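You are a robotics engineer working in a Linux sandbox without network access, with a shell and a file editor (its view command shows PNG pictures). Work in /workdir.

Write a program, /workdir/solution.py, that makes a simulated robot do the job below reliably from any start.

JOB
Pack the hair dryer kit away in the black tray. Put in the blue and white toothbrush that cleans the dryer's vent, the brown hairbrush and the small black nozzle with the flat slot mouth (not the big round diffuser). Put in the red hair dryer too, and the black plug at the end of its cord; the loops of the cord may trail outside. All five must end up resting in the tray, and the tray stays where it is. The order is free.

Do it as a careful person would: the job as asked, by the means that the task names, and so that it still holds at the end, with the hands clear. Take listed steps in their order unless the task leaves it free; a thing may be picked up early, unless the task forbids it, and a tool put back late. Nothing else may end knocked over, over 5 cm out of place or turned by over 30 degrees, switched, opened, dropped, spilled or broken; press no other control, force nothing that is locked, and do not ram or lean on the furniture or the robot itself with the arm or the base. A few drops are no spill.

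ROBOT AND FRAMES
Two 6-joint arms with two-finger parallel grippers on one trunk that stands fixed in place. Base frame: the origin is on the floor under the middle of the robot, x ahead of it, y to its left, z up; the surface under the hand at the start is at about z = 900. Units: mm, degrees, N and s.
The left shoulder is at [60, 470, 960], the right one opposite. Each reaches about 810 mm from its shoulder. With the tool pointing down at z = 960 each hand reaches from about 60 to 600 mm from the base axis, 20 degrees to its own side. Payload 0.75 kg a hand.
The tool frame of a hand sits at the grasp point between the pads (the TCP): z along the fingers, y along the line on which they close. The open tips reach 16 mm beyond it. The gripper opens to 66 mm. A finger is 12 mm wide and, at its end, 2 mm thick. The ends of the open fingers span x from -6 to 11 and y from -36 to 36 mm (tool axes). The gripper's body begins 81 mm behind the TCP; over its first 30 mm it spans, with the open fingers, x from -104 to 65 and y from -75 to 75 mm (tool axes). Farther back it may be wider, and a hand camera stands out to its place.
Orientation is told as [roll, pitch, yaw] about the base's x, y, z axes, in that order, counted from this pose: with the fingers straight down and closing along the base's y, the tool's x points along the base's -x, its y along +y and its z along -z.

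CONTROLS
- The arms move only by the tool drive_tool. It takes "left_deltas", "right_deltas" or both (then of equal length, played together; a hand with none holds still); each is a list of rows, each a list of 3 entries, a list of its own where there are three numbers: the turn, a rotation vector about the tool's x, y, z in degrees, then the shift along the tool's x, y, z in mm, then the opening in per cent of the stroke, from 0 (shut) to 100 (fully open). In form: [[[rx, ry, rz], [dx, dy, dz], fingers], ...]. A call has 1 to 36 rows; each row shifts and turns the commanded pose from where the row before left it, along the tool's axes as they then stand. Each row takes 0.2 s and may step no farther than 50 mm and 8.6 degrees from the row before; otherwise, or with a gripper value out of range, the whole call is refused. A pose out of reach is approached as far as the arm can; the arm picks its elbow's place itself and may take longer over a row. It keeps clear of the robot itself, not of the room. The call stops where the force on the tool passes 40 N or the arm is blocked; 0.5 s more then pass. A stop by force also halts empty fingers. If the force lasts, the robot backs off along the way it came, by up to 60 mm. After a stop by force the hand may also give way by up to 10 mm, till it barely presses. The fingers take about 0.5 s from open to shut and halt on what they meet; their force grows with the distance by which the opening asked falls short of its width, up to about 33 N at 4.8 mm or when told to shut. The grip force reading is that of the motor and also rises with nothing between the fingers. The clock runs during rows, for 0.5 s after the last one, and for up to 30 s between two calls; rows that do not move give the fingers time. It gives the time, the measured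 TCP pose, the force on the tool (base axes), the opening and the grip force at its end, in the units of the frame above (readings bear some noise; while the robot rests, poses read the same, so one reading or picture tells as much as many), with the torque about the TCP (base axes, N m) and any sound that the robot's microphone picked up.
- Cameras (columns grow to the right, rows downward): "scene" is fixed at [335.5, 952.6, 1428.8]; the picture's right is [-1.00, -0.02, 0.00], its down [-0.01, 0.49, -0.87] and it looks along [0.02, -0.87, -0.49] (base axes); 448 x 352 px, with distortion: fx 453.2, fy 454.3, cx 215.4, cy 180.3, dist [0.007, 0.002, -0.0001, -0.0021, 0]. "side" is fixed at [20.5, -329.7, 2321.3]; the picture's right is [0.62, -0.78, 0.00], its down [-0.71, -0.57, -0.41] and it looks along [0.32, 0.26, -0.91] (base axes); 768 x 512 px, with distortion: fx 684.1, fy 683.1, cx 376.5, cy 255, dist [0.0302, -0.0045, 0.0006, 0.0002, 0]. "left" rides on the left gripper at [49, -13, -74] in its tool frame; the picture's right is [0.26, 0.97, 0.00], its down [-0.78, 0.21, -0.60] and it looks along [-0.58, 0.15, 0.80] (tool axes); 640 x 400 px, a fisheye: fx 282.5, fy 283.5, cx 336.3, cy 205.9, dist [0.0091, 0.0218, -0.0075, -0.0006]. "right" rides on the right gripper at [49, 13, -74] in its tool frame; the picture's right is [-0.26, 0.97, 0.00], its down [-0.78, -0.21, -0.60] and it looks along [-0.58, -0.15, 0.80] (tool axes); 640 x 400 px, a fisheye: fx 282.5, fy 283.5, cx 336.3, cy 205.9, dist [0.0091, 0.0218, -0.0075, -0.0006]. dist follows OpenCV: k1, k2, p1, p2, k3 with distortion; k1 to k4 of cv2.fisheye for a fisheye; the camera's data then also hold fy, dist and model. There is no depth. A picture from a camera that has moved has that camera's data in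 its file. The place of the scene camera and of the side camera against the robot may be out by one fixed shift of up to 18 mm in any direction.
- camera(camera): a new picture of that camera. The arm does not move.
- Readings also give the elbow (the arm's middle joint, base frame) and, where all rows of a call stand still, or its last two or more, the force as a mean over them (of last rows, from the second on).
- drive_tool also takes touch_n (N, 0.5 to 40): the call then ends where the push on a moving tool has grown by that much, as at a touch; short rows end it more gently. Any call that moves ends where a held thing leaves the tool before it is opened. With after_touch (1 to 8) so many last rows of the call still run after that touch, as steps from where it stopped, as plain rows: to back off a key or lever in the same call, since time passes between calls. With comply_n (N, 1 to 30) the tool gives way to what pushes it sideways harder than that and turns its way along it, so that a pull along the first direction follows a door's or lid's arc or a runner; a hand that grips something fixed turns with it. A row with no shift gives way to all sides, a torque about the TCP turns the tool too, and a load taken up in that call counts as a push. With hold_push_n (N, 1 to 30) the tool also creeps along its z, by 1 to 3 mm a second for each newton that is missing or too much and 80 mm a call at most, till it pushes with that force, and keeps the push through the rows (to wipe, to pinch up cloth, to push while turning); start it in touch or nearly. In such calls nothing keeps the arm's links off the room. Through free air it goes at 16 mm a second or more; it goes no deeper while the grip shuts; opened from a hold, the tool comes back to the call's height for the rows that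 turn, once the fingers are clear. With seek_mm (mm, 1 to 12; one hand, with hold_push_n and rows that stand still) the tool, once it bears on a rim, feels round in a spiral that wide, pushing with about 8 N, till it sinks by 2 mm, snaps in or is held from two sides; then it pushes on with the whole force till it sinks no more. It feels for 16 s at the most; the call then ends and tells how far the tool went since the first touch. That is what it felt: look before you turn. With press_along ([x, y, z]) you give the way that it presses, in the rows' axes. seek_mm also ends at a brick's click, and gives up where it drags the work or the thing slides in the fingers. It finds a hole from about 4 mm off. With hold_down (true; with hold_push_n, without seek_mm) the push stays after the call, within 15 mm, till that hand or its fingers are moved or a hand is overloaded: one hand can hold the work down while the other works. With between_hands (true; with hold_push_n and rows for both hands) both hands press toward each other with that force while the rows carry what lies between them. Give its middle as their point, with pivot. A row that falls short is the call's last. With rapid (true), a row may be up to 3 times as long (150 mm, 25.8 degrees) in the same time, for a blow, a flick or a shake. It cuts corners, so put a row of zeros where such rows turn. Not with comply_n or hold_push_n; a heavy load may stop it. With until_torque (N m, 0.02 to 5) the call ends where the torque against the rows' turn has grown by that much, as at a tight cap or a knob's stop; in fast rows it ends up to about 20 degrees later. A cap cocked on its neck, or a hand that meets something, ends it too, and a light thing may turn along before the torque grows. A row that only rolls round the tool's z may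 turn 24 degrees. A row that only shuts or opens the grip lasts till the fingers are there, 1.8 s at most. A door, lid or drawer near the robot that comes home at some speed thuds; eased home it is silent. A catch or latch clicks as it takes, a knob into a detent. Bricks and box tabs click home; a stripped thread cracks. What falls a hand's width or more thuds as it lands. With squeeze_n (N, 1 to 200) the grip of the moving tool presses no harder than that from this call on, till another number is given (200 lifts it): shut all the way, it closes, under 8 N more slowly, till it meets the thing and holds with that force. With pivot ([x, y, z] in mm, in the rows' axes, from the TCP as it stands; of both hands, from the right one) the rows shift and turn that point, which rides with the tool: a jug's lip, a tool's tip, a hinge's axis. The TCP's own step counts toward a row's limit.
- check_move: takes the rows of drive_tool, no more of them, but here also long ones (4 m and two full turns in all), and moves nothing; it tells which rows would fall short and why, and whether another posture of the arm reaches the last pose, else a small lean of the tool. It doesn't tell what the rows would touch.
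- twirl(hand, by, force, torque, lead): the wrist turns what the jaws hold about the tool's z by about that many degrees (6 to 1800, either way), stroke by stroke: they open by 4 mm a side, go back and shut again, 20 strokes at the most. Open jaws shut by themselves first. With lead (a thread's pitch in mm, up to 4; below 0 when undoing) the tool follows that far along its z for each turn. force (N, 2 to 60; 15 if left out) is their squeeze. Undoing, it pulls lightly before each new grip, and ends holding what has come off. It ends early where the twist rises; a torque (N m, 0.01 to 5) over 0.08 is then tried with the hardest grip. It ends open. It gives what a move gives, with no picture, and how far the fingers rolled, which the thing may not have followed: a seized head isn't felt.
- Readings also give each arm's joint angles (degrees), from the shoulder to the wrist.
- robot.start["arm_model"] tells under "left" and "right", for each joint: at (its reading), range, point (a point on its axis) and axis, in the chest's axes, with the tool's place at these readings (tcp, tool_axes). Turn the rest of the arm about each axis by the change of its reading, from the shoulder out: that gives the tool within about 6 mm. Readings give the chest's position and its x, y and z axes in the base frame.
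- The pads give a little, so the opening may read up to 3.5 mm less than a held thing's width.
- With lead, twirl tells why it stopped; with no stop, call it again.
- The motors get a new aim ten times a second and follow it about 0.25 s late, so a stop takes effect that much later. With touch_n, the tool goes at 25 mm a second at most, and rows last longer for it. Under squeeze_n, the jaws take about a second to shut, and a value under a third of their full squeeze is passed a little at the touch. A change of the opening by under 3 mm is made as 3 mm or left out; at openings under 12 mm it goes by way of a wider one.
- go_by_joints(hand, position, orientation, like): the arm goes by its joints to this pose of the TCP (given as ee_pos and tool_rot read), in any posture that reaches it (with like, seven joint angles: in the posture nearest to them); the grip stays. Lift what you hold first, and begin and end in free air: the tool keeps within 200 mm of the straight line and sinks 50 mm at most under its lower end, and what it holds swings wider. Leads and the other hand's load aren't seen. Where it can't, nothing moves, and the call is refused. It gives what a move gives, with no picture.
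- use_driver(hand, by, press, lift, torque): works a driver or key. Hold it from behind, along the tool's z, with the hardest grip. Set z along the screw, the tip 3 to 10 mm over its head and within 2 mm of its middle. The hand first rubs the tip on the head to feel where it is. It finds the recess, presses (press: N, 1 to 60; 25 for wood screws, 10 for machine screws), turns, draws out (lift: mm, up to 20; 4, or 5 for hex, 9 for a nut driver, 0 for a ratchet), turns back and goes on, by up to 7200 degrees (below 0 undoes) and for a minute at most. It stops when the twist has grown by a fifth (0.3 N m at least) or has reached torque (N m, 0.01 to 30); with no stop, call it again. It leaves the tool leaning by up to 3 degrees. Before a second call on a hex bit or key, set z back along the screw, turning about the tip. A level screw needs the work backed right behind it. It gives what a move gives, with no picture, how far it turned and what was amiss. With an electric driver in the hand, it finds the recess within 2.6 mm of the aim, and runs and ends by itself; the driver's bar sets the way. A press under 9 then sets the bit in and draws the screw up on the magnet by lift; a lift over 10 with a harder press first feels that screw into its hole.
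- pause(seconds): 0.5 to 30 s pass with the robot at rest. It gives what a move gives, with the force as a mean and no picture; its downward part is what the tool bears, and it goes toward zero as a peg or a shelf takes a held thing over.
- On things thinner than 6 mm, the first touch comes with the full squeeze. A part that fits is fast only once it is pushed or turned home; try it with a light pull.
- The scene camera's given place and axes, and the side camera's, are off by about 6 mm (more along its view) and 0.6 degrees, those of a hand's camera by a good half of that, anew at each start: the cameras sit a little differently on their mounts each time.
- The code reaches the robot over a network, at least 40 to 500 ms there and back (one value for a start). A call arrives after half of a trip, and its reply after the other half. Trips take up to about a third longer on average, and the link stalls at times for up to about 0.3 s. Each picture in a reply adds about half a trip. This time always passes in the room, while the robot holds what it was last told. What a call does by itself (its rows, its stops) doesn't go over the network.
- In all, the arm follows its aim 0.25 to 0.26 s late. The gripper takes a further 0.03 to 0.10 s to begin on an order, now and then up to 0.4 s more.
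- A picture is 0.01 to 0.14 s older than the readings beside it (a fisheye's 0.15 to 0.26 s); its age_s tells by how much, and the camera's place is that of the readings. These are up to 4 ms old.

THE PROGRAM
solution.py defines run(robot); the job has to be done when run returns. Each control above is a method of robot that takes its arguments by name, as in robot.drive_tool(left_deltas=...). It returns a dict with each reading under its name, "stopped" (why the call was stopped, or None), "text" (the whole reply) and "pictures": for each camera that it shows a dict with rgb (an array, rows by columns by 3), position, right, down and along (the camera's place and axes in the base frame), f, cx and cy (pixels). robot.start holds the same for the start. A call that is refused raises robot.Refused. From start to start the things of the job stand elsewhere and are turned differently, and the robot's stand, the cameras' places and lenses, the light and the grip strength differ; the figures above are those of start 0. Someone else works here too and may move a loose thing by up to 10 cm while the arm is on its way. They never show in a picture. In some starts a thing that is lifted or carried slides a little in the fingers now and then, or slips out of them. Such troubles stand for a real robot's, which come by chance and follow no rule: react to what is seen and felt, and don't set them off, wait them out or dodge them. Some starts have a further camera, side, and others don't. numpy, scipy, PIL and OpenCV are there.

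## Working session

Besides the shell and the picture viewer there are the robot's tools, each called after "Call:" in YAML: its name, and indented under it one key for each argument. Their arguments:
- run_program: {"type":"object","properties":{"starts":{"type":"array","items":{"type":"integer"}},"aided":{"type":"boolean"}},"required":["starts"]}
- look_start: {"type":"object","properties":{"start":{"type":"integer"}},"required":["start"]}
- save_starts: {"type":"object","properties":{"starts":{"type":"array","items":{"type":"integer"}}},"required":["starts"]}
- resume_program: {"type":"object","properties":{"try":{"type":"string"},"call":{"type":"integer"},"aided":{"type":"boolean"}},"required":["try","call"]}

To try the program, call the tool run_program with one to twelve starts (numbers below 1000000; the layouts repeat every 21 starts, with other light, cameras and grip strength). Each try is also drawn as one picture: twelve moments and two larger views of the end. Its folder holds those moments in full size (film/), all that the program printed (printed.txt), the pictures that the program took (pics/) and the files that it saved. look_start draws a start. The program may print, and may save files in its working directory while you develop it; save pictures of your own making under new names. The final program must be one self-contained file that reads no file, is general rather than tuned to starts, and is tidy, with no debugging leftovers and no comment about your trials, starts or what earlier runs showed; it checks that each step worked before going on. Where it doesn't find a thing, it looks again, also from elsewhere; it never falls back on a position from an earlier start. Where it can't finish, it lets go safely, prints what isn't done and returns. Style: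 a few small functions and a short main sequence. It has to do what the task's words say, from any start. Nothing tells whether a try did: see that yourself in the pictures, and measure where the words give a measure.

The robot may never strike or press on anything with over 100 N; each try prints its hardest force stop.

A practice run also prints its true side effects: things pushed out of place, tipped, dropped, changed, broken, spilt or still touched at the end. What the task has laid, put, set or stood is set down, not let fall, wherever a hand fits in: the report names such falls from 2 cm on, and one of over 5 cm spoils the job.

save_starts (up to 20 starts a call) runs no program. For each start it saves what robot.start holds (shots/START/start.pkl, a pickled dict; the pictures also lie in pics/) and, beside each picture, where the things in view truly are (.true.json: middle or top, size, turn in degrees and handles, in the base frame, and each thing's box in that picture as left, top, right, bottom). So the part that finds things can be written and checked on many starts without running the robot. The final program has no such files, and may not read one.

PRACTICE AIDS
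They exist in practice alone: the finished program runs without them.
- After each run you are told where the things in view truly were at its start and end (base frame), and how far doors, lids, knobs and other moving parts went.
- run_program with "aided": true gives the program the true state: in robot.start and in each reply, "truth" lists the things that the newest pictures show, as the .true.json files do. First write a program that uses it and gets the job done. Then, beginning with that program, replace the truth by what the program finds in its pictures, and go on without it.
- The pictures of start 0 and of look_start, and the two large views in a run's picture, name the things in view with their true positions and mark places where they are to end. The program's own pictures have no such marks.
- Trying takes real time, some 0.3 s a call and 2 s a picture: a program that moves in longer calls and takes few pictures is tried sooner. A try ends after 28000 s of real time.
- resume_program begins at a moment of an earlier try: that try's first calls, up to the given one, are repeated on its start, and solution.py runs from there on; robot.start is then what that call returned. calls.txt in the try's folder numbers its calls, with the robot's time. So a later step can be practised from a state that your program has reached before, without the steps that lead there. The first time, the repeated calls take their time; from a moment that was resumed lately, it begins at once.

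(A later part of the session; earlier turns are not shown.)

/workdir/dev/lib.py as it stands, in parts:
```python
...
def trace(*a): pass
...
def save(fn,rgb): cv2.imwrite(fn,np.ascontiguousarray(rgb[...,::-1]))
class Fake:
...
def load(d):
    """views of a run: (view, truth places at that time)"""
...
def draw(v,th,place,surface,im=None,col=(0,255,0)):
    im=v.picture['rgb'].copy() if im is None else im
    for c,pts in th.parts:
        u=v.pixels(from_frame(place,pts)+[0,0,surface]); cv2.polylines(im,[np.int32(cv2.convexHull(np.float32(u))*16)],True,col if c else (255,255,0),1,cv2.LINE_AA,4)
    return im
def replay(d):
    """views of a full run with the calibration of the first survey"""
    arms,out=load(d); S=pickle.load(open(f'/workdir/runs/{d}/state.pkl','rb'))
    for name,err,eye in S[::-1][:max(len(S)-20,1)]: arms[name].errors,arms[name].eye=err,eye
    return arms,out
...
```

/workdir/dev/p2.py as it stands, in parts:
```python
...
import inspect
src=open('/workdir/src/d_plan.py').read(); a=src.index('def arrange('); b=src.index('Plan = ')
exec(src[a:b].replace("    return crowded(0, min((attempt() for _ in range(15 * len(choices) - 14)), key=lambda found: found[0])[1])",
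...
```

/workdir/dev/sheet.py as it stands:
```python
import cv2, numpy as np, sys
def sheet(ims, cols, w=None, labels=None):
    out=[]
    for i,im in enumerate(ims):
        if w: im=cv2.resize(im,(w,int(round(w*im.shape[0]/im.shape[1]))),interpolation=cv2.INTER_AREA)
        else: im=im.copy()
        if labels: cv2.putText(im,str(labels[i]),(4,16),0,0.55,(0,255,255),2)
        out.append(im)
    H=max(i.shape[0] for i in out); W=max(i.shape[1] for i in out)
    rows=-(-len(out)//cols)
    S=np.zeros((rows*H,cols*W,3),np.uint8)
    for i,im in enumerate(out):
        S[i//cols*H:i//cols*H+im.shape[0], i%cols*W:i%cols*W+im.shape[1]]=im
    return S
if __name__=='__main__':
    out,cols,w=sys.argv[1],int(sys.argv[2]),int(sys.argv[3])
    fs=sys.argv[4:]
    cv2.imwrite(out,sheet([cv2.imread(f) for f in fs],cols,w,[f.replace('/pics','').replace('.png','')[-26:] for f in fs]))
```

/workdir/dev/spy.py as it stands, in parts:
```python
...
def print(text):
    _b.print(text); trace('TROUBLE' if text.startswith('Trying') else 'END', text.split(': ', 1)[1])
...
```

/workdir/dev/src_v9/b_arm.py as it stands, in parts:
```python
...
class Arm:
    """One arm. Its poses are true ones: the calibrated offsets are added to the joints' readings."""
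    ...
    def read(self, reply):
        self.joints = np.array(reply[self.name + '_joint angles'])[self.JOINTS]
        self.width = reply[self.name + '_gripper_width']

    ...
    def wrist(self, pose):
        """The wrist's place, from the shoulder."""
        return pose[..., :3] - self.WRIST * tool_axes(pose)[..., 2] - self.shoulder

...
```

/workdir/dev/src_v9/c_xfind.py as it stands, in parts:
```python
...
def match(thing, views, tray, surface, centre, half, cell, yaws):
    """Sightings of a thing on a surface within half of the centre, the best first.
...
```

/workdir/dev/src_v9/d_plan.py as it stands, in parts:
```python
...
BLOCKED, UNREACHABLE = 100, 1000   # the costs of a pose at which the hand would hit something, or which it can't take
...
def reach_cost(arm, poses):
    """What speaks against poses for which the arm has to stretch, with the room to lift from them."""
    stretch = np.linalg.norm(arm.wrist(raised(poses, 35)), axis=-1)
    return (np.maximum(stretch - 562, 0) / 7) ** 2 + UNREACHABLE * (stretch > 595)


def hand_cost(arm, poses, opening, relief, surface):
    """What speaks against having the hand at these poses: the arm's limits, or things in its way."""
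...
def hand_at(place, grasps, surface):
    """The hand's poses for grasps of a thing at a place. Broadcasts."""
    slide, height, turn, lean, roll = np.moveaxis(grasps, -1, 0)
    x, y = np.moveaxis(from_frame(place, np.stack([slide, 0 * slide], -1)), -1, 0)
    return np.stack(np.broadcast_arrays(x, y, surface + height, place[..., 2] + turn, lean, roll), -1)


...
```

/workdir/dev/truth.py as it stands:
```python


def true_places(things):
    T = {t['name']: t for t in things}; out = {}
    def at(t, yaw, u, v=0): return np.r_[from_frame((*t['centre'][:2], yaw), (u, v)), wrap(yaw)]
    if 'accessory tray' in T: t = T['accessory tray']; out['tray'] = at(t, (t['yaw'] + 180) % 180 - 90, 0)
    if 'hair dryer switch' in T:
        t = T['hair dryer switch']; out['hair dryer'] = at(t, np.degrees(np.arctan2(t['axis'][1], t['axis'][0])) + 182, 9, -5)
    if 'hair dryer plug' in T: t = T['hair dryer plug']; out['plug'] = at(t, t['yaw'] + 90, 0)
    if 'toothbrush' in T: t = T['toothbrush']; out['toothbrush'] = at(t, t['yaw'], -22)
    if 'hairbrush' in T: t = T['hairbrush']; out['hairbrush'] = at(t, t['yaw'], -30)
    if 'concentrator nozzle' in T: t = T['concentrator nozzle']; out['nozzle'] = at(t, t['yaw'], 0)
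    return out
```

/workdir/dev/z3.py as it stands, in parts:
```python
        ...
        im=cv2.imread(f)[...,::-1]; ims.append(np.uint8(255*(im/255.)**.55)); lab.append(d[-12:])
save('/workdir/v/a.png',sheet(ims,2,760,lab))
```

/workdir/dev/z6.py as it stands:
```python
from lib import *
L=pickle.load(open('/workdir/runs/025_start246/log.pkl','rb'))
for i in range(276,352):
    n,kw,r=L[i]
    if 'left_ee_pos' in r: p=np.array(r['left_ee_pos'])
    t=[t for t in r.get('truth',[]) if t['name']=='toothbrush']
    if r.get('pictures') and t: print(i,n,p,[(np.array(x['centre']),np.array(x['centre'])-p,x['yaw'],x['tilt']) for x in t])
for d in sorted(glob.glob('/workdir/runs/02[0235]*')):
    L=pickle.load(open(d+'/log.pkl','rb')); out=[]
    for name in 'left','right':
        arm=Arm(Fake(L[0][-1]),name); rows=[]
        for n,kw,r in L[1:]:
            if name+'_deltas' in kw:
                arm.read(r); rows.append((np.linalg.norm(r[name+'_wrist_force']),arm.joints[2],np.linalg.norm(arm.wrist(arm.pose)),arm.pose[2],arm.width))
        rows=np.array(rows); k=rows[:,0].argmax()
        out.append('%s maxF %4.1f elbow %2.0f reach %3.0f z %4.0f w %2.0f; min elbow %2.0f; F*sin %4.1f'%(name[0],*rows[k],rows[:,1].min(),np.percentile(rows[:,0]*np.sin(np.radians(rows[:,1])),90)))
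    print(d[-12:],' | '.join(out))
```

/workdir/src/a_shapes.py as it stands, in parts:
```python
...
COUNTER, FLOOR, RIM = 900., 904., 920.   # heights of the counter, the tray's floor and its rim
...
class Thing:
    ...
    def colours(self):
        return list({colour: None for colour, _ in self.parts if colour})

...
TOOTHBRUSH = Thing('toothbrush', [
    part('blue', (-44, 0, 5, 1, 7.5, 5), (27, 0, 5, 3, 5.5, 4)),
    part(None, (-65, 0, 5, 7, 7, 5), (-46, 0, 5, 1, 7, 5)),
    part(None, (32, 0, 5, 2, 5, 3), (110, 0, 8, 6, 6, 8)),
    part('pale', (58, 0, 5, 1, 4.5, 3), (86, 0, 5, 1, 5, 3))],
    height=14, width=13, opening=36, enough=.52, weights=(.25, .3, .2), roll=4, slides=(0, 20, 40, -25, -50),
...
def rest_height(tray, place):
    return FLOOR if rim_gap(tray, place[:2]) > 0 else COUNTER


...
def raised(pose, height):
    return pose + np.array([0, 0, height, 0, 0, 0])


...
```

```bash
cd /workdir/dev; export OMP_NUM_THREADS=1; sed -i 's/range(276,352)/range(275,352)/' z6.py; python z6.py
```

```text
276 camera [616.5 307.1 975. ] [(array([648., 315., 908.]), array([ 31.5,   7.9, -67. ]), 14.0, 0)]
283 camera [644.8 313.7 918.2] [(array([705., 329., 909.]), array([60.2, 15.3, -9.2]), 14.0, 2)]
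287 camera [643.9 314.  959.3] [(array([704., 329., 950.]), array([60.1, 15. , -9.3]), 14.0, 2)]
290 camera [627.2 303.5 956.7] [(array([686., 323., 947.]), array([58.8, 19.5, -9.7]), 19.0, 2)]
293 camera [608.4 294.5 959.4] [(array([665., 319., 950.]), array([56.6, 24.5, -9.4]), 23.0, 1)]
296 camera [590.6 283.2 958.8] [(array([645., 312., 949.]), array([54.4, 28.8, -9.8]), 28.0, 2)]
299 camera [573.1 271.9 959.3] [(array([626., 304., 950.]), array([52.9, 32.1, -9.3]), 32.0, 2)]
302 camera [553.4 260.5 958.9] [(array([603., 297., 949.]), array([49.6, 36.5, -9.9]), 36.0, 2)]
305 camera [532.9 249.  957.9] [(array([580., 289., 949.]), array([47.1, 40. , -8.9]), 41.0, 2)]
308 camera [515.4 236.7 959.4] [(array([559., 280., 950.]), array([43.6, 43.3, -9.4]), 45.0, 2)]
311 camera [493.5 224.8 959.5] [(array([533., 271., 950.]), array([39.5, 46.2, -9.5]), 49.0, 2)]
314 camera [473.7 213.3 960.1] [(array([510., 263., 950.]), array([ 36.3,  49.7, -10.1]), 54.0, 2)]
317 camera [454.9 199.4 963.5] [(array([487., 251., 954.]), array([32.1, 51.6, -9.5]), 58.0, 2)]
320 camera [429.1 186.4 959.5] [(array([457., 241., 949.]), array([ 27.9,  54.6, -10.5]), 62.0, 1)]
323 camera [411.  171.  961.6] [(array([435., 227., 952.]), array([24. , 56. , -9.6]), 67.0, 2)]
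326 camera [388.1 158.3 959.2] [(array([408., 216., 949.]), array([ 19.9,  57.7, -10.2]), 70.0, 2)]
336 camera [ 372.3  111.4 1028.5] [(array([408., 216., 923.]), array([  35.7,  104.6, -105.5]), 70.0, 7)]
339 camera [ 352.1  151.5 1107.7] [(array([408., 216., 923.]), array([  55.9,   64.5, -184.7]), 70.0, 7)]
342 camera [ 451.1  181.7 1094.7] [(array([408., 216., 923.]), array([ -43.1,   34.3, -171.7]), 70.0, 7)]
345 camera [ 441.5  210.  1076.3] [(array([408., 216., 923.]), array([ -33.5,    6. , -153.3]), 70.0, 7)]
348 camera [ 482.1  260.2 1090.2] [(array([408., 216., 923.]), array([ -74.1,  -44.2, -167.2]), 70.0, 7)]
351 camera [ 373.7   66.3 1029.3] [(array([408., 216., 923.]), array([  34.3,  149.7, -106.3]), 70.0, 7)]
020_start159 l maxF 30.3 elbow 57 reach 558 z  954 w 33; min elbow 42; F*sin 19.5 | r maxF 34.0 elbow 48 reach 575 z  964 w 36; min elbow 46; F*sin 23.7
020_start168 l maxF 24.7 elbow 52 reach 568 z 1024 w 66; min elbow 52; F*sin 18.2 | r maxF 34.2 elbow 51 reach 570 z  963 w 32; min elbow 42; F*sin 24.6
020_start169 l maxF 33.9 elbow 46 reach 579 z 1021 w 66; min elbow 40; F*sin 21.5 | r maxF 30.7 elbow 48 reach 575 z 1090 w 66; min elbow 44; F*sin 22.6
020_start171 l maxF 33.1 elbow 41 reach 586 z 1024 w 66; min elbow 41; F*sin 23.4 | r maxF 35.2 elbow 55 reach 563 z  960 w 32; min elbow 41; F*sin 25.4
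020_start172 l maxF 34.1 elbow 40 reach 586 z 1030 w 66; min elbow 40; F*sin 24.2 | r maxF 31.7 elbow 51 reach 570 z  972 w 36; min elbow 41; F*sin 21.9
020_start174 l maxF 32.2 elbow 57 reach 558 z  954 w 33; min elbow 43; F*sin 20.6 | r maxF 31.7 elbow 57 reach 558 z  967 w 35; min elbow 47; F*sin 21.1
020_start176 l maxF 31.8 elbow 46 reach 579 z  938 w 48; min elbow 34; F*sin 20.2 | r maxF 37.4 elbow 51 reach 569 z  966 w 36; min elbow 47; F*sin 23.9
020_start178 l maxF 27.2 elbow 56 reach 559 z  929 w 14; min elbow 42; F*sin 19.6 | r maxF 32.0 elbow 49 reach 574 z 1089 w 66; min elbow 41; F*sin 21.8
020_start179 l maxF 27.1 elbow 50 reach 572 z 1028 w 66; min elbow 45; F*sin 19.6 | r maxF 29.7 elbow 52 reach 568 z  936 w 23; min elbow 47; F*sin 20.9
020_start180 l maxF 28.0 elbow 53 reach 566 z  975 w 66; min elbow 42; F*sin 19.1 | r maxF 36.6 elbow 50 reach 572 z  971 w 36; min elbow 46; F*sin 24.3
020_start183 l maxF 31.7 elbow 41 reach 586 z 1024 w 66; min elbow 41; F*sin 21.1 | r maxF 34.5 elbow 48 reach 575 z  968 w 36; min elbow 43; F*sin 21.3
020_start188 l maxF 39.6 elbow 76 reach 511 z  937 w 24; min elbow 28; F*sin 19.6 | r maxF 31.1 elbow 48 reach 574 z 1087 w 66; min elbow 47; F*sin 22.5
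022_start191 l maxF 27.8 elbow 42 reach 584 z 1032 w 66; min elbow 42; F*sin 19.4 | r maxF 35.5 elbow 55 reach 562 z  957 w 34; min elbow 40; F*sin 25.0
022_start194 l maxF 29.7 elbow 50 reach 572 z  990 w 25; min elbow 45; F*sin 22.3 | r maxF 33.5 elbow 54 reach 565 z  964 w 36; min elbow 41; F*sin 20.9
022_start196 l maxF 29.0 elbow 53 reach 565 z  972 w 66; min elbow 40; F*sin 21.9 | r maxF 32.8 elbow 48 reach 574 z  945 w 32; min elbow 46; F*sin 22.5
022_start198 l maxF 35.9 elbow 48 reach 575 z  966 w 32; min elbow 40; F*sin 22.7 | r maxF 34.1 elbow 52 reach 568 z  966 w 35; min elbow 40; F*sin 21.1
022_start199 l maxF 28.2 elbow 55 reach 562 z  958 w 14; min elbow 41; F*sin 19.4 | r maxF 31.7 elbow 48 reach 574 z 1085 w 66; min elbow 40; F*sin 21.6
022_start202 l maxF 34.1 elbow 41 reach 586 z 1030 w 66; min elbow 40; F*sin 23.2 | r maxF 29.5 elbow 48 reach 575 z 1090 w 66; min elbow 40; F*sin 20.3
022_start203 l maxF 30.1 elbow 43 reach 582 z 1027 w 66; min elbow 43; F*sin 20.6 | r maxF 32.9 elbow 52 reach 567 z  965 w 33; min elbow 41; F*sin 23.5
022_start205 l maxF 29.5 elbow 53 reach 566 z  978 w 66; min elbow 41; F*sin 20.8 | r maxF 31.0 elbow 61 reach 550 z  957 w 32; min elbow 47; F*sin 23.5
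022_start206 l maxF 31.5 elbow 52 reach 569 z  970 w 34; min elbow 39; F*sin 21.1 | r maxF 28.7 elbow 55 reach 563 z  959 w 50; min elbow 45; F*sin 20.6
022_start207 l maxF 27.3 elbow 58 reach 555 z  957 w 14; min elbow 46; F*sin 19.0 | r maxF 29.5 elbow 57 reach 559 z  959 w 34; min elbow 47; F*sin 20.5
022_start208 l maxF 30.0 elbow 54 reach 565 z  984 w  9; min elbow 42; F*sin 20.6 | r maxF 34.3 elbow 52 reach 568 z  968 w 33; min elbow 47; F*sin 24.1
022_start210 l maxF 28.0 elbow 44 reach 582 z 1024 w 66; min elbow 44; F*sin 19.2 | r maxF 34.8 elbow 53 reach 566 z  946 w 33; min elbow 42; F*sin 24.7
023_start211 l maxF 32.2 elbow 42 reach 585 z 1022 w 66; min elbow 40; F*sin 20.6 | r maxF 32.3 elbow 55 reach 562 z  929 w 33; min elbow 41; F*sin 23.3
023_start212 l maxF 28.9 elbow 45 reach 579 z 1092 w 66; min elbow 45; F*sin 20.3 | r maxF 33.0 elbow 51 reach 569 z  960 w 33; min elbow 44; F*sin 24.3
025_start235 l maxF 39.8 elbow 38 reach 590 z  960 w 35; min elbow 34; F*sin 24.0 | r maxF 32.8 elbow 45 reach 580 z  981 w 34; min elbow 40; F*sin 22.7
025_start236 l maxF 30.7 elbow 42 reach 584 z 1020 w 66; min elbow 42; F*sin 22.1 | r maxF 32.0 elbow 53 reach 567 z  961 w 35; min elbow 40; F*sin 21.2
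025_start240 l maxF 35.9 elbow 50 reach 571 z  966 w 33; min elbow 38; F*sin 22.4 | r maxF 31.5 elbow 46 reach 578 z  965 w 36; min elbow 41; F*sin 22.1
025_start241 l maxF 28.4 elbow 55 reach 563 z  958 w 14; min elbow 40; F*sin 20.9 | r maxF 31.8 elbow 48 reach 574 z 1087 w 66; min elbow 41; F*sin 21.1
025_start243 l maxF 29.5 elbow 57 reach 558 z  959 w 32; min elbow 40; F*sin 19.7 | r maxF 36.4 elbow 51 reach 570 z  971 w 36; min elbow 46; F*sin 23.2
025_start244 l maxF 35.8 elbow 40 reach 587 z 1028 w 66; min elbow 39; F*sin 23.9 | r maxF 32.1 elbow 55 reach 563 z  964 w 35; min elbow 41; F*sin 19.7
025_start246 l maxF 32.0 elbow 58 reach 557 z  958 w 32; min elbow 42; F*sin 21.2 | r maxF 34.5 elbow 52 reach 568 z  969 w 36; min elbow 46; F*sin 21.7
025_start248 l maxF 31.6 elbow 52 reach 568 z  971 w 32; min elbow 40; F*sin 19.6 | r maxF 29.9 elbow 48 reach 575 z  966 w 36; min elbow 46; F*sin 20.7
025_start256 l maxF 34.5 elbow 42 reach 584 z 1022 w 66; min elbow 40; F*sin 24.0 | r maxF 33.0 elbow 45 reach 580 z  981 w 34; min elbow 40; F*sin 21.9
025_start257 l maxF 34.3 elbow 42 reach 585 z 1029 w 66; min elbow 40; F*sin 22.6 | r maxF 33.6 elbow 55 reach 562 z  959 w 35; min elbow 42; F*sin 20.4
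025_start262 l maxF 27.5 elbow 57 reach 559 z  955 w 14; min elbow 39; F*sin 20.7 | r maxF 32.3 elbow 49 reach 574 z 1089 w 66; min elbow 40; F*sin 21.9
025_start265 l maxF 37.3 elbow 40 reach 587 z 1028 w 66; min elbow 40; F*sin 23.6 | r maxF 28.4 elbow 59 reach 555 z  971 w 36; min elbow 45; F*sin 20.3
```

```bash
cd /workdir/dev; export OMP_NUM_THREADS=1; cat > z7.py <<'E'
from lib import *
import re
num=lambda s:np.array([float(x) for x in re.findall(r'-?\d+\.?\d*',s)])
for d in sorted(glob.glob('/workdir/runs/02[0235]*')):
    L=pickle.load(open(d+'/log.pkl','rb')); arms={n:Arm(Fake(L[0][-1]),n) for n in('left','right')}
    where={};out=[]
    for l in open(d+'/trace.txt'):
        m=re.match(r'\s*(survey|tray) \[(.*?)\]',l)
        if m: tray=num(m[2])
        m=re.match(r'\s*note ([a-z ]+) \[(.*?)\]',l)
        if m: where[m[1]]=num(m[2])
        m=re.match(r'PLAN ([a-z ]+) (left|right) ([\d.]+) grasp \[(.*?)\] goal \[(.*?)\]',l)
        if m:
            arm=arms[m[2]]; g=num(m[4]); p=where[m[1]]
            s=[np.linalg.norm(arm.wrist(raised(hand_at(q,g,rest_height(tray,q)),35))) for q in (p,num(m[5]))]
            if max(s)>577 or m[1]=='hair dryer': out.append('%s %s c%d %d>%d'%(m[1][-5:],m[2][0],float(m[3]),*s))
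    print(d[-12:],tray.round(),' | '.join(out))
E
python z7.py
```

```text
020_start159 [528. 132.  -0.] dryer r c38 570>579 | dryer l c12 554>562
020_start168 [479. 113.  -1.] dryer r c26 568>570
020_start169 [472.  83.   1.] dryer r c25 557>558
020_start171 [474.  34.   1.] dryer r c15 565>565
020_start172 [563.  72.  -3.] dryer r c37 555>574 | dryer r c43 543>571
020_start174 [519. 131.   0.] dryer r c36 561>578 | dryer l c13 557>563
020_start176 [519. 132.   2.] dryer r c36 574>571 | dryer l c30 567>545
020_start178 [523.  83.   0.] dryer r c25 563>565
020_start179 [448. 134.   1.] dryer r c26 564>564 | dryer l c11 564>539
020_start180 [529. 127.   1.] dryer r c42 574>580 | dryer l c42 566>538
020_start183 [528. 134.   1.] dryer r c45 578>582
020_start188 [448.  76. -12.] dryer r c24 561>571 | brush l c64 594>531
022_start191 [469.  37.   0.] dryer r c16 570>569
022_start194 [526.  80.   0.] dryer r c26 569>569
022_start196 [474.  35.   0.] dryer r c16 563>574
022_start198 [527.  83.   0.] dryer r c31 572>573 | dryer l c23 586>562
022_start199 [523.  84.   1.] dryer r c26 561>565
022_start202 [523.  83.   0.] dryer r c25 562>564
022_start203 [468.  27.  -0.] dryer r c16 561>574
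022_start205 [470.  28.  -0.] dryer r c13 557>568
022_start206 [524.  85.   0.] dryer r c38 551>579 | dryer l c17 579>559
022_start207 [474. 136.   1.] dryer r c18 570>565 | dryer l c6 567>538
022_start208 [471.  32.  -1.] dryer r c14 554>569
022_start210 [481. 116.  -1.] dryer r c16 568>568 | dryer l c15 562>554
023_start211 [473.  85.   1.] dryer r c20 561>570
023_start212 [468.  33.   0.] dryer r c15 562>570
025_start235 [567.  76.   1.] dryer r c30 565>570 | dryer l c31 590>571 | dryer l c32 587>566 | dryer l c42 594>567 | dryer r c44 563>580
025_start236 [525.  77.   1.] dryer r c24 570>569 | dryer l c14 571>553
025_start240 [527.  85.   0.] dryer r c34 562>577 | dryer l c24 582>559
025_start241 [521.  82.   1.] dryer r c27 562>567 | dryer l c19 578>543
025_start243 [526. 132.   0.] dryer r c39 570>579 | dryer l c11 563>560
025_start244 [522.  81.   0.] dryer r c25 572>569 | dryer l c21 565>565
025_start246 [525. 132.   0.] dryer r c44 572>579 | dryer l c12 563>556
025_start248 [524.  83.   1.] dryer r c31 561>575 | dryer l c17 579>559
025_start256 [566.  78.   1.] dryer r c31 574>575 | dryer r c39 548>580
025_start257 [528.  80.  -0.] dryer r c26 569>570 | dryer l c20 574>547
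025_start262 [524.  82.   0.] dryer r c27 563>567 | dryer l c21 574>539
025_start265 [523.  83.   0.] dryer r c26 561>566 | dryer l c24 573>546
```

```bash
cd /workdir/dev; export OMP_NUM_THREADS=1; cat > z8.py <<'E'
from lib import *
arms,out=replay('025_start246'); ims=[];lab=[]
for i in 88,89,91:
    v,P=out[i]; im=np.uint8(255*(v.picture['rgb']/255.)**.7)
    ims.append(draw(v,TOOTHBRUSH,np.array([398,174,70.]),FLOOR,im.copy())); lab.append(str(i))
    ims.append(np.uint8(127*(1+np.dstack([v.colours['pale'],v.colours['pale'],v.colours['blue']]))*v.clear[...,None])); lab.append('')
save('/workdir/v/a.png',sheet(ims,2,640,lab))
E
python z8.py
```

```text
(no output)
```

View /workdir/v/a.png

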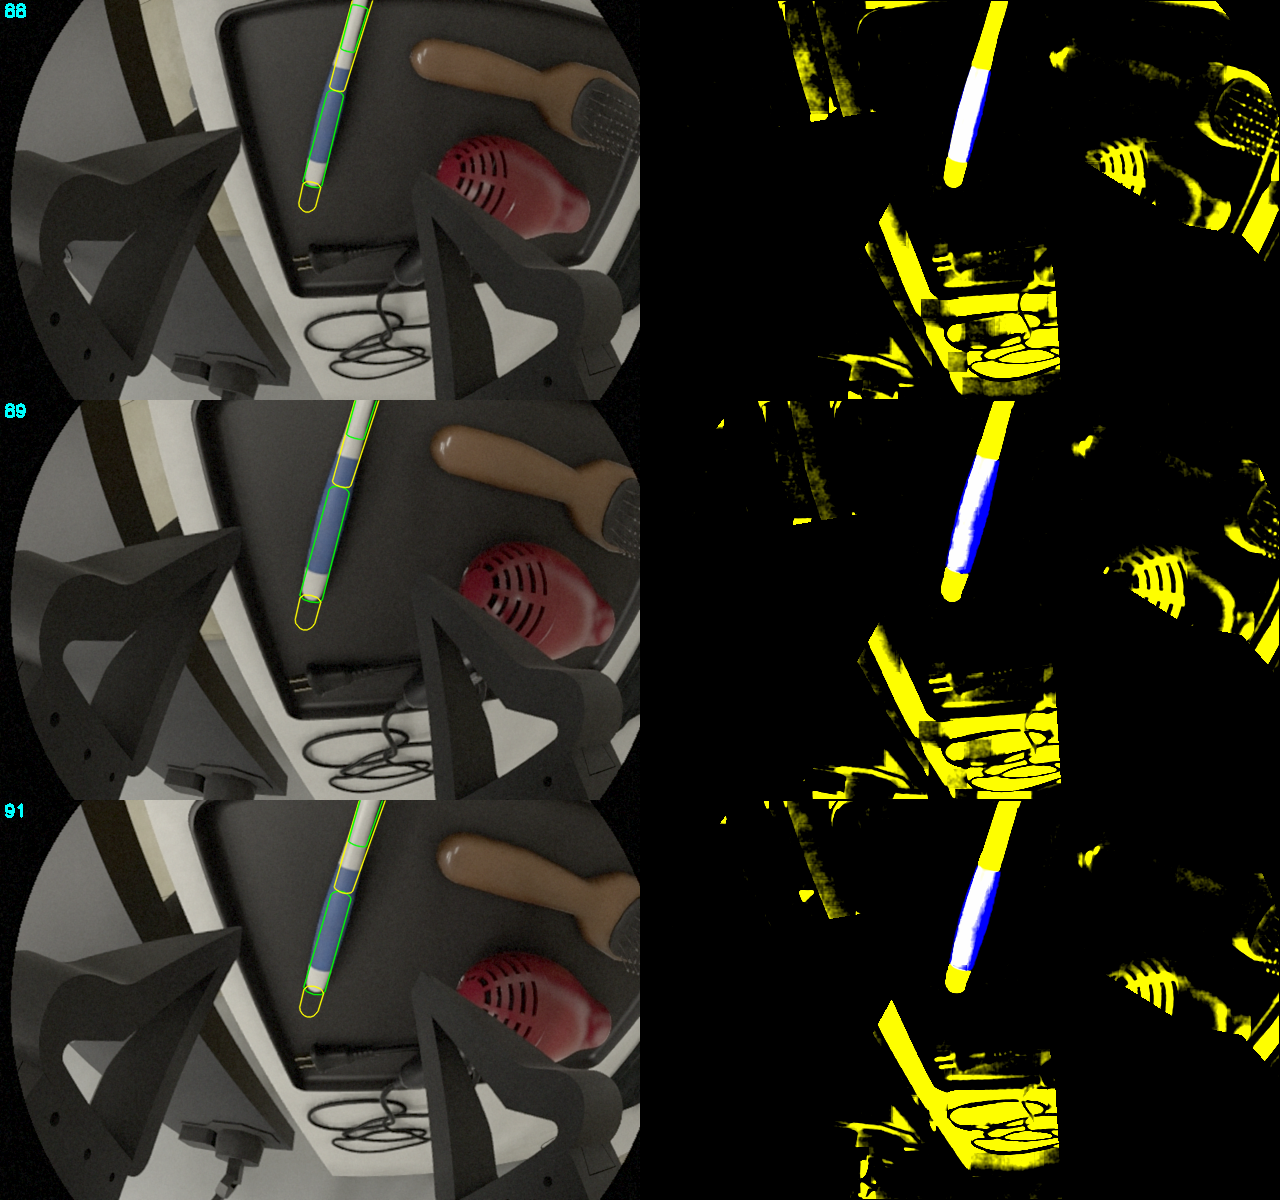

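```bash
cd /workdir; python - <<'E'
p='src/d_plan.py'; s=open(p).read()
old='''    """What speaks against poses for which the arm has to stretch, with the room to lift from them."""
    stretch = np.linalg.norm(arm.wrist(raised(poses, 35)), axis=-1)
    return (np.maximum(stretch - 562, 0) / 7) ** 2 + UNREACHABLE * (stretch > 595)
'''
new='''    """What speaks against poses for which the arm has to stretch, with the room to lift from them.

    Near its full stretch the joints' friction reads as a force that can stop it."""
    stretch = np.linalg.norm(arm.wrist(raised(poses, 35)), axis=-1)
    return (np.maximum(stretch - 562, 0) / 7) ** 2 + 20 * (stretch > 585) + UNREACHABLE * (stretch > 595)
'''
assert old in s; open(p,'w').write(s.replace(old,new))
E
bash dev/build.sh
```

```text
1196 solution.py
```

Call:
run_program:
  starts: [273,274,275,277,280,281,284,287,289,291,292,293]
  aided: true

```text
start 273: the program ran to its end; ended at 775 s after 427 calls; force stops 0; side effects: none; picture: runs/026_start273/film.png
truly, at the start (base frame, mm): toothbrush middle [550.0, 330.0, 908.0], turned -18.0 degrees; accessory tray middle [470.0, 130.0, 910.0], turned -90.0 degrees; hairbrush middle [342.0, 440.0, 920.0], turned -12.0 degrees; concentrator nozzle middle [373.0, 330.0, 928.0], turned -122.0 degrees; hair dryer plug middle [376.0, -40.0, 909.0], turned 92.0 degrees; hair dryer middle [600.0, -336.0, 921.0], turned 130.0 degrees; hair dryer cord middle [441.0, -216.0, 905.0]; hair dryer switch middle [620.0, -301.0, 942.0], slid to 0.0 (shut 0.0, open 22.0); fan wheel middle [664.0, -345.0, 939.0], turned to 0.0 degrees (shut 0.0, open 360.0)
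truly, at the end (base frame, mm): toothbrush middle [505.0, 218.0, 912.0], turned 0.0 degrees; accessory tray middle [470.0, 130.0, 910.0], turned -90.0 degrees; hairbrush middle [400.0, 138.0, 924.0], turned 121.0 degrees; concentrator nozzle middle [354.0, 76.0, 932.0], turned -29.0 degrees; hair dryer plug middle [343.0, 16.0, 914.0], turned 89.0 degrees; hair dryer middle [545.0, 109.0, 930.0], turned -95.0 degrees; hair dryer cord middle [443.0, -171.0, 909.0]
truly, parts that move: hair dryer switch slides from 0 (shut) to 22 (open) mm: 0 at the start, 0 to 0 on the way, 0 at the end; fan wheel turns from 0 (shut) to 360 (open) degrees: 0 at the start, -4.7 to 0 on the way, -0.6 at the end; outlet switch turns from -12 (shut) to 12 (open) degrees: -12 at the start, -12 to -12 on the way, -12 at the end
Trying again: the hair dryer is not where it was.
Trying again: the hair dryer is not where it was.
Done: all five things lie in the tray.

start 274: the program ran to its end; ended at 730 s after 354 calls; force stops 0; side effects: none; picture: runs/026_start274/film.png
truly, at the start (base frame, mm): toothbrush middle [546.0, 265.0, 908.0], turned -16.0 degrees; accessory tray middle [470.0, 80.0, 910.0], turned -90.0 degrees; hairbrush middle [470.0, 493.0, 920.0], turned -36.0 degrees; concentrator nozzle middle [364.0, 280.0, 928.0], turned 154.0 degrees; hair dryer plug middle [376.0, -90.0, 909.0], turned 92.0 degrees; hair dryer middle [600.0, -386.0, 921.0], turned 130.0 degrees; hair dryer cord middle [440.0, -266.0, 905.0]
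truly, at the end (base frame, mm): toothbrush middle [405.0, 141.0, 912.0], turned 1.0 degrees; accessory tray middle [470.0, 80.0, 910.0], turned -90.0 degrees; hairbrush middle [526.0, 158.0, 924.0], turned -12.0 degrees; concentrator nozzle middle [390.0, 71.0, 932.0], turned 61.0 degrees; hair dryer plug middle [345.0, 3.0, 912.0], turned 93.0 degrees; hair dryer middle [514.0, 28.0, 931.0], turned -111.0 degrees; outlet switch middle [646.0, 645.0, 1017.0], turned to -12.0 degrees (shut -12.0, open 12.0); hair dryer cord middle [405.0, -201.0, 909.0]
truly, parts that move: hair dryer switch slides from 0 (shut) to 22 (open) mm: 0 at the start, 0 to 0 on the way, 0 at the end; outlet switch turns from -12 (shut) to 12 (open) degrees: -12 at the start, -12 to -12 on the way, -12 at the end; fan wheel turns from 0 (shut) to 360 (open) degrees: -0.2 at the start, -0.2 to -0.2 on the way, -0.2 at the end
Trying again: the toothbrush is not where it was.
Done: all five things lie in the tray.

start 275: the program ran to its end; ended at 649 s after 378 calls; force stops 0; side effects: none; picture: runs/026_start275/film.png
truly, at the start (base frame, mm): toothbrush middle [544.0, 228.0, 908.0], turned 3.0 degrees; accessory tray middle [470.0, 30.0, 910.0], turned -90.0 degrees; hairbrush middle [488.0, 430.0, 920.0], turned -56.0 degrees; concentrator nozzle middle [342.0, 232.0, 928.0], turned -19.0 degrees; hair dryer plug middle [376.0, -140.0, 909.0], turned 92.0 degrees; hair dryer middle [600.0, -436.0, 921.0], turned 130.0 degrees; comb middle [400.0, 950.0, 902.0], turned -90.0 degrees; hair dryer cord middle [441.0, -316.0, 905.0]; outlet switch middle [646.0, 595.0, 1017.0], turned to -12.0 degrees (shut -12.0, open 12.0); diffuser middle [700.0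, 850.0, 939.0], turned -90.0 degrees
truly, at the end (base frame, mm): toothbrush middle [367.0, 62.0, 912.0], turned -60.0 degrees; accessory tray middle [472.0, 34.0, 910.0], turned -91.0 degrees; hairbrush middle [518.0, 114.0, 924.0], turned -10.0 degrees; concentrator nozzle middle [344.0, 7.0, 932.0], turned -28.0 degrees; hair dryer plug middle [343.0, -49.0, 912.0], turned 104.0 degrees; hair dryer middle [495.0, -21.0, 930.0], turned -111.0 degrees; outlet switch middle [646.0, 595.0, 1017.0], turned to -12.0 degrees (shut -12.0, open 12.0); hair dryer cord middle [397.0, -244.0, 909.0]
truly, parts that move: outlet switch turns from -12 (shut) to 12 (open) degrees: -12 at the start, -12 to -12 on the way, -12 at the end; hair dryer switch slides from 0 (shut) to 22 (open) mm: 0 at the start, 0 to 0 on the way, 0 at the end; fan wheel turns from 0 (shut) to 360 (open) degrees: -1.7 at the start, -1.8 to -1.3 on the way, -1.8 at the end
Trying again: the plug is not where it was.
Trying again: the hairbrush is not where it was.
Done: all five things lie in the tray.

start 277: the program ran to its end; ended at 908 s after 484 calls; force stops 1, the hardest at 40 N; side effects: none; picture: runs/026_start277/film.png
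truly, at the start (base frame, mm): toothbrush middle [575.0, 280.0, 908.0], turned 27.0 degrees; accessory tray middle [567.0, 79.0, 910.0], turned -89.0 degrees; hairbrush middle [501.0, 498.0, 920.0], turned -106.0 degrees; concentrator nozzle middle [419.0, 275.0, 928.0], turned 0.0 degrees; hair dryer plug middle [426.0, -90.0, 909.0], turned 92.0 degrees; hair dryer middle [650.0, -386.0, 921.0], turned 130.0 degrees; comb middle [450.0, 1000.0, 902.0], turned -90.0 degrees; hair dryer cord middle [491.0, -266.0, 905.0]; outlet switch middle [696.0, 645.0, 1017.0], turned to -12.0 degrees (shut -12.0, open 12.0)
truly, at the end (base frame, mm): toothbrush middle [491.0, 149.0, 912.0], turned -19.0 degrees; accessory tray middle [568.0, 78.0, 910.0], turned -89.0 degrees; hairbrush middle [587.0, 159.0, 924.0], turned -9.0 degrees; concentrator nozzle middle [449.0, 105.0, 932.0], turned -47.0 degrees; hair dryer plug middle [437.0, 34.0, 913.0], turned 79.0 degrees; hair dryer middle [552.0, 20.0, 930.0], turned -111.0 degrees; hair dryer cord middle [455.0, -195.0, 909.0]; outlet switch middle [696.0, 645.0, 1017.0], turned to -12.0 degrees (shut -12.0, open 12.0)
truly, parts that move: outlet switch turns from -12 (shut) to 12 (open) degrees: -12 at the start, -12 to -12 on the way, -12 at the end; fan wheel turns from 0 (shut) to 360 (open) degrees: 0 at the start, -1.6 to 4.4 on the way, 4 at the end; hair dryer switch slides from 0 (shut) to 22 (open) mm: 0 at the start, 0 to 0 on the way, 0 at the end
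Trying again: the left arm was stopped in row 4 (left hand): the force on the tool passed its limit at 40 N (the readings are from after the stop); the commanded pose is now the measured one.
Trying again: the toothbrush is not in the fingers.
Done: all five things lie in the tray.

start 280: the program ran to its end; ended at 745 s after 431 calls; force stops 0; side effects: none; picture: runs/026_start280/film.png
truly, at the start (base frame, mm): toothbrush middle [558.0, 246.0, 908.0], turned 8.0 degrees; accessory tray middle [470.0, 30.0, 910.0], turned -90.0 degrees; hairbrush middle [543.0, 379.0, 920.0], turned -156.0 degrees; concentrator nozzle middle [293.0, 341.0, 928.0], turned -118.0 degrees; hair dryer plug middle [376.0, -140.0, 909.0], turned 92.0 degrees; hair dryer middle [600.0, -436.0, 921.0], turned 130.0 degrees; comb middle [400.0, 950.0, 902.0], turned -90.0 degrees; hair dryer cord middle [441.0, -316.0, 905.0]; outlet switch middle [646.0, 595.0, 1017.0], turned to -12.0 degrees (shut -12.0, open 12.0); diffuser middle [700.0, 850.0, 939.0], turned -90.0 degrees
truly, at the end (base frame, mm): toothbrush middle [371.0, 56.0, 912.0], turned -61.0 degrees; accessory tray middle [470.0, 30.0, 910.0], turned -90.0 degrees; hairbrush middle [512.0, 102.0, 924.0], turned -9.0 degrees; concentrator nozzle middle [338.0, 8.0, 932.0], turned -61.0 degrees; hair dryer plug middle [329.0, -58.0, 912.0], turned 104.0 degrees; hair dryer middle [480.0, -29.0, 930.0], turned -111.0 degrees; hair dryer cord middle [387.0, -252.0, 909.0]; outlet switch middle [646.0, 595.0, 1017.0], turned to -12.0 degrees (shut -12.0, open 12.0)
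truly, parts that move: outlet switch turns from -12 (shut) to 12 (open) degrees: -12 at the start, -12 to -12 on the way, -12 at the end; fan wheel turns from 0 (shut) to 360 (open) degrees: 0 at the start, -2.1 to 0.2 on the way, -2.1 at the end; hair dryer switch slides from 0 (shut) to 22 (open) mm: 0 at the start, 0 to 0 on the way, 0 at the end; right grey cupboard door turns from 0 (shut) to 108 (open) degrees: 0 at the start, 0 to 0 on the way, 0 at the end
Done: all five things lie in the tray.

start 281: the program ran to its end; ended at 830 s after 459 calls; force stops 0; side effects: none; picture: runs/026_start281/film.png
truly, at the start (base frame, mm): toothbrush middle [566.0, 301.0, 908.0], turned 9.0 degrees; accessory tray middle [520.0, 130.0, 910.0], turned -90.0 degrees; hairbrush middle [592.0, 493.0, 920.0], turned -93.0 degrees; concentrator nozzle middle [372.0, 342.0, 928.0], turned -166.0 degrees; hair dryer plug middle [426.0, -40.0, 909.0], turned 92.0 degrees; hair dryer middle [650.0, -336.0, 921.0], turned 130.0 degrees; comb middle [450.0, 1050.0, 902.0], turned -90.0 degrees; hair dryer cord middle [491.0, -216.0, 905.0]
truly, at the end (base frame, mm): toothbrush middle [457.0, 207.0, 912.0], turned -10.0 degrees; accessory tray middle [517.0, 130.0, 910.0], turned -90.0 degrees; hairbrush middle [573.0, 212.0, 924.0], turned -10.0 degrees; concentrator nozzle middle [407.0, 122.0, 932.0], turned -122.0 degrees; hair dryer plug middle [371.0, 55.0, 912.0], turned 90.0 degrees; hair dryer middle [519.0, 88.0, 930.0], turned -111.0 degrees; outlet switch middle [696.0, 695.0, 1017.0], turned to -12.0 degrees (shut -12.0, open 12.0)
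truly, parts that move: outlet switch turns from -12 (shut) to 12 (open) degrees: -12 at the start, -12 to -12 on the way, -12 at the end; fan wheel turns from 0 (shut) to 360 (open) degrees: 0 at the start, -8.6 to 0.2 on the way, -7.7 at the end; hair dryer switch slides from 0 (shut) to 22 (open) mm: 0 at the start, 0 to 0 on the way, 0 at the end
Done: all five things lie in the tray.

start 284: the program ran to its end; ended at 657 s after 423 calls; force stops 0; side effects: none; picture: runs/026_start284/film.png
truly, at the start (base frame, mm): toothbrush middle [631.0, 320.0, 908.0], turned -11.0 degrees; accessory tray middle [447.0, 137.0, 910.0], turned 91.0 degrees; hairbrush middle [398.0, 476.0, 920.0], turned 23.0 degrees; concentrator nozzle middle [444.0, 331.0, 928.0], turned -83.0 degrees; hair dryer plug middle [426.0, -40.0, 909.0], turned 92.0 degrees; hair dryer middle [650.0, -336.0, 921.0], turned 130.0 degrees; hair dryer cord middle [491.0, -216.0, 905.0]
truly, at the end (base frame, mm): toothbrush middle [312.0, 163.0, 912.0], turned 72.0 degrees; accessory tray middle [446.0, 133.0, 910.0], turned 92.0 degrees; hairbrush middle [491.0, 207.0, 924.0], turned 171.0 degrees; concentrator nozzle middle [346.0, 101.0, 932.0], turned 63.0 degrees; hair dryer plug middle [311.0, 31.0, 912.0], turned 103.0 degrees; hair dryer middle [450.0, 79.0, 930.0], turned -111.0 degrees; hair dryer cord middle [393.0, -154.0, 909.0]; fan wheel middle [428.0, 140.0, 943.0], turned to -4.4 degrees (shut 0.0, open 360.0); outlet switch middle [696.0, 695.0, 1017.0], turned to -12.0 degrees (shut -12.0, open 12.0)
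truly, parts that move: outlet switch turns from -12 (shut) to 12 (open) degrees: -12 at the start, -12 to -12 on the way, -12 at the end; hair dryer switch slides from 0 (shut) to 22 (open) mm: 0 at the start, 0 to 0 on the way, 0 at the end; right grey cupboard door turns from 0 (shut) to 108 (open) degrees: 0 at the start, 0 to 0 on the way, 0 at the end; fan wheel turns from 0 (shut) to 360 (open) degrees: -4.1 at the start, -4.4 to -3.8 on the way, -4.4 at the end; middle yellow cupboard door turns from 0 (shut) to 108 (open) degrees: 0 at the start, 0 to 0 on the way, 0 at the end
Done: all five things lie in the tray.

start 287: the program ran to its end; ended at 680 s after 409 calls; force stops 0; side effects: none; picture: runs/026_start287/film.png
truly, at the start (base frame, mm): toothbrush middle [516.0, 233.0, 908.0], turned -11.0 degrees; accessory tray middle [470.0, 30.0, 910.0], turned -90.0 degrees; hairbrush middle [474.0, 451.0, 920.0], turned -122.0 degrees; concentrator nozzle middle [292.0, 235.0, 928.0], turned -85.0 degrees; hair dryer plug middle [376.0, -140.0, 909.0], turned 92.0 degrees; hair dryer middle [600.0, -436.0, 921.0], turned 130.0 degrees; hair dryer cord middle [441.0, -316.0, 905.0]; comb middle [400.0, 950.0, 902.0], turned -90.0 degrees; outlet switch middle [646.0, 595.0, 1017.0], turned to -12.0 degrees (shut -12.0, open 12.0)
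truly, at the end (base frame, mm): toothbrush middle [335.0, 47.0, 912.0], turned 90.0 degrees; accessory tray middle [473.0, 33.0, 910.0], turned -90.0 degrees; hairbrush middle [507.0, 113.0, 924.0], turned -11.0 degrees; concentrator nozzle middle [400.0, 73.0, 932.0], turned -141.0 degrees; hair dryer plug middle [343.0, -75.0, 912.0], turned 101.0 degrees; hair dryer middle [495.0, -20.0, 931.0], turned -111.0 degrees; hair dryer cord middle [398.0, -259.0, 909.0]; outlet switch middle [646.0, 595.0, 1017.0], turned to -12.0 degrees (shut -12.0, open 12.0)
truly, parts that move: outlet switch turns from -12 (shut) to 12 (open) degrees: -12 at the start, -12 to -12 on the way, -12 at the end; hair dryer switch slides from 0 (shut) to 22 (open) mm: 0 at the start, 0 to 0 on the way, 0 at the end; fan wheel turns from 0 (shut) to 360 (open) degrees: -1.1 at the start, -1.1 to -1.1 on the way, -1.1 at the end
Trying again: the hairbrush is not where it was.
Done: all five things lie in the tray.

start 289: the program ran to its end; ended at 808 s after 445 calls; force stops 0; side effects: none; picture: runs/026_start289/film.png
truly, at the start (base frame, mm): toothbrush middle [482.0, 215.0, 908.0], turned 173.0 degrees; accessory tray middle [470.0, 30.0, 910.0], turned -90.0 degrees; hairbrush middle [511.0, 381.0, 920.0], turned -68.0 degrees; concentrator nozzle middle [279.0, 234.0, 928.0], turned -109.0 degrees; hair dryer plug middle [376.0, -140.0, 909.0], turned 92.0 degrees; hair dryer middle [600.0, -436.0, 921.0], turned 130.0 degrees; comb middle [400.0, 950.0, 902.0], turned -90.0 degrees; hair dryer cord middle [440.0, -316.0, 905.0]; outlet switch middle [646.0, 595.0, 1017.0], turned to -12.0 degrees (shut -12.0, open 12.0); diffuser middle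 [700.0, 850.0, 939.0], turned -90.0 degrees
truly, at the end (base frame, mm): toothbrush middle [342.0, 31.0, 912.0], turned -80.0 degrees; accessory tray middle [466.0, 30.0, 910.0], turned -90.0 degrees; hairbrush middle [413.0, 24.0, 924.0], turned -69.0 degrees; concentrator nozzle middle [445.0, 109.0, 932.0], turned -87.0 degrees; hair dryer plug middle [328.0, -85.0, 914.0], turned 88.0 degrees; hair dryer middle [534.0, 4.0, 930.0], turned -97.0 degrees; hair dryer cord middle [428.0, -274.0, 910.0]; outlet switch middle [646.0, 595.0, 1017.0], turned to -12.0 degrees (shut -12.0, open 12.0)
truly, parts that move: outlet switch turns from -12 (shut) to 12 (open) degrees: -12 at the start, -12 to -12 on the way, -12 at the end; hair dryer switch slides from 0 (shut) to 22 (open) mm: 0 at the start, 0 to 0 on the way, 0 at the end; right grey cupboard door turns from 0 (shut) to 108 (open) degrees: 0 at the start, 0 to 0 on the way, 0 at the end; fan wheel turns from 0 (shut) to 360 (open) degrees: 0 at the start, -0.6 to 0.1 on the way, 0.1 at the end
Trying again: the hairbrush is not where it was.
Done: all five things lie in the tray.

start 291: the program ran to its end; ended at 775 s after 487 calls; force stops 0; side effects: none; picture: runs/026_start291/film.png
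truly, at the start (base frame, mm): toothbrush middle [614.0, 324.0, 908.0], turned 177.0 degrees; accessory tray middle [470.0, 130.0, 910.0], turned -90.0 degrees; hairbrush middle [396.0, 534.0, 920.0], turned 103.0 degrees; concentrator nozzle middle [277.0, 421.0, 928.0], turned 139.0 degrees; hair dryer plug middle [376.0, -40.0, 909.0], turned 92.0 degrees; hair dryer middle [600.0, -336.0, 921.0], turned 130.0 degrees; hair dryer cord middle [441.0, -216.0, 905.0]; hair dryer switch middle [620.0, -301.0, 942.0], slid to 0.0 (shut 0.0, open 22.0)
truly, at the end (base frame, mm): toothbrush middle [330.0, 138.0, 912.0], turned -90.0 degrees; accessory tray middle [470.0, 130.0, 910.0], turned -90.0 degrees; hairbrush middle [521.0, 214.0, 924.0], turned -10.0 degrees; concentrator nozzle middle [380.0, 111.0, 932.0], turned -120.0 degrees; hair dryer plug middle [336.0, 25.0, 912.0], turned 105.0 degrees; hair dryer middle [483.0, 87.0, 930.0], turned -113.0 degrees; outlet switch middle [646.0, 695.0, 1017.0], turned to -12.0 degrees (shut -12.0, open 12.0); fan wheel middle [462.0, 150.0, 943.0], turned to 0.4 degrees (shut 0.0, open 360.0); hair dryer cord middle [403.0, -151.0, 910.0]
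truly, parts that move: hair dryer switch slides from 0 (shut) to 22 (open) mm: 0 at the start, 0 to 0 on the way, 0 at the end; outlet switch turns from -12 (shut) to 12 (open) degrees: -12 at the start, -12 to -12 on the way, -12 at the end; fan wheel turns from 0 (shut) to 360 (open) degrees: -0 at the start, -0 to 0.7 on the way, 0.4 at the end
Trying again: the left arm was stopped in row 3 (left hand): the held thing left the tool; the commanded pose is now the measured one.
Done: all five things lie in the tray.

start 292: the program ran to its end; ended at 810 s after 437 calls; force stops 0; side effects: none; picture: runs/026_start292/film.png
truly, at the start (base frame, mm): toothbrush middle [514.0, 274.0, 908.0], turned -164.0 degrees; accessory tray middle [470.0, 30.0, 910.0], turned -90.0 degrees; hairbrush middle [420.0, 403.0, 920.0], turned 19.0 degrees; concentrator nozzle middle [292.0, 237.0, 928.0], turned -157.0 degrees; hair dryer plug middle [376.0, -140.0, 909.0], turned 92.0 degrees; hair dryer middle [600.0, -436.0, 921.0], turned 130.0 degrees; hair dryer cord middle [441.0, -316.0, 905.0]; comb middle [400.0, 950.0, 902.0], turned -90.0 degrees; outlet switch middle [646.0, 595.0, 1017.0], turned to -12.0 degrees (shut -12.0, open 12.0)
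truly, at the end (base frame, mm): toothbrush middle [480.0, 119.0, 912.0], turned 0.0 degrees; accessory tray middle [470.0, 30.0, 910.0], turned -90.0 degrees; hairbrush middle [389.0, 32.0, 924.0], turned 131.0 degrees; concentrator nozzle middle [349.0, -21.0, 932.0], turned 28.0 degrees; hair dryer plug middle [345.0, -84.0, 914.0], turned 90.0 degrees; hair dryer middle [547.0, -1.0, 930.0], turned -92.0 degrees; hair dryer cord middle [439.0, -277.0, 910.0]; outlet switch middle [646.0, 595.0, 1017.0], turned to -12.0 degrees (shut -12.0, open 12.0)
truly, parts that move: outlet switch turns from -12 (shut) to 12 (open) degrees: -12 at the start, -12 to -12 on the way, -12 at the end; fan wheel turns from 0 (shut) to 360 (open) degrees: 0 at the start, -0.2 to 0.2 on the way, 0.2 at the end; hair dryer switch slides from 0 (shut) to 22 (open) mm: 0 at the start, 0 to 0 on the way, 0 at the end
Trying again: the plug is not where it was.
Done: all five things lie in the tray.

start 293: the program ran to its end; ended at 695 s after 380 calls; force stops 0; side effects: none; picture: runs/026_start293/film.png
truly, at the start (base frame, mm): toothbrush middle [540.0, 321.0, 908.0], turned 161.0 degrees; accessory tray middle [448.0, 129.0, 910.0], turned -91.0 degrees; hairbrush middle [464.0, 475.0, 920.0], turned -39.0 degrees; concentrator nozzle middle [294.0, 344.0, 928.0], turned -60.0 degrees; hair dryer plug middle [376.0, -40.0, 909.0], turned 92.0 degrees; hair dryer middle [600.0, -336.0, 921.0], turned 130.0 degrees; hair dryer cord middle [441.0, -216.0, 905.0]; fan wheel middle [664.0, -345.0, 939.0], turned to 0.0 degrees (shut 0.0, open 360.0)
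truly, at the end (base frame, mm): toothbrush middle [565.0, 154.0, 912.0], turned 111.0 degrees; accessory tray middle [447.0, 125.0, 910.0], turned -90.0 degrees; hairbrush middle [390.0, 206.0, 924.0], turned -170.0 degrees; concentrator nozzle middle [338.0, 105.0, 932.0], turned -127.0 degrees; hair dryer plug middle [303.0, 44.0, 913.0], turned 101.0 degrees; hair dryer middle [449.0, 75.0, 930.0], turned -112.0 degrees; hair dryer cord middle [373.0, -151.0, 909.0]; fan wheel middle [428.0, 137.0, 943.0], turned to -1.7 degrees (shut 0.0, open 360.0)
truly, parts that move: fan wheel turns from 0 (shut) to 360 (open) degrees: 0 at the start, -1.9 to 0.3 on the way, -1.7 at the end; hair dryer switch slides from 0 (shut) to 22 (open) mm: 0 at the start, 0 to 0 on the way, 0 at the end; outlet switch turns from -12 (shut) to 12 (open) degrees: -12 at the start, -12 to -12 on the way, -12 at the end
Done: all five things lie in the tray.
```

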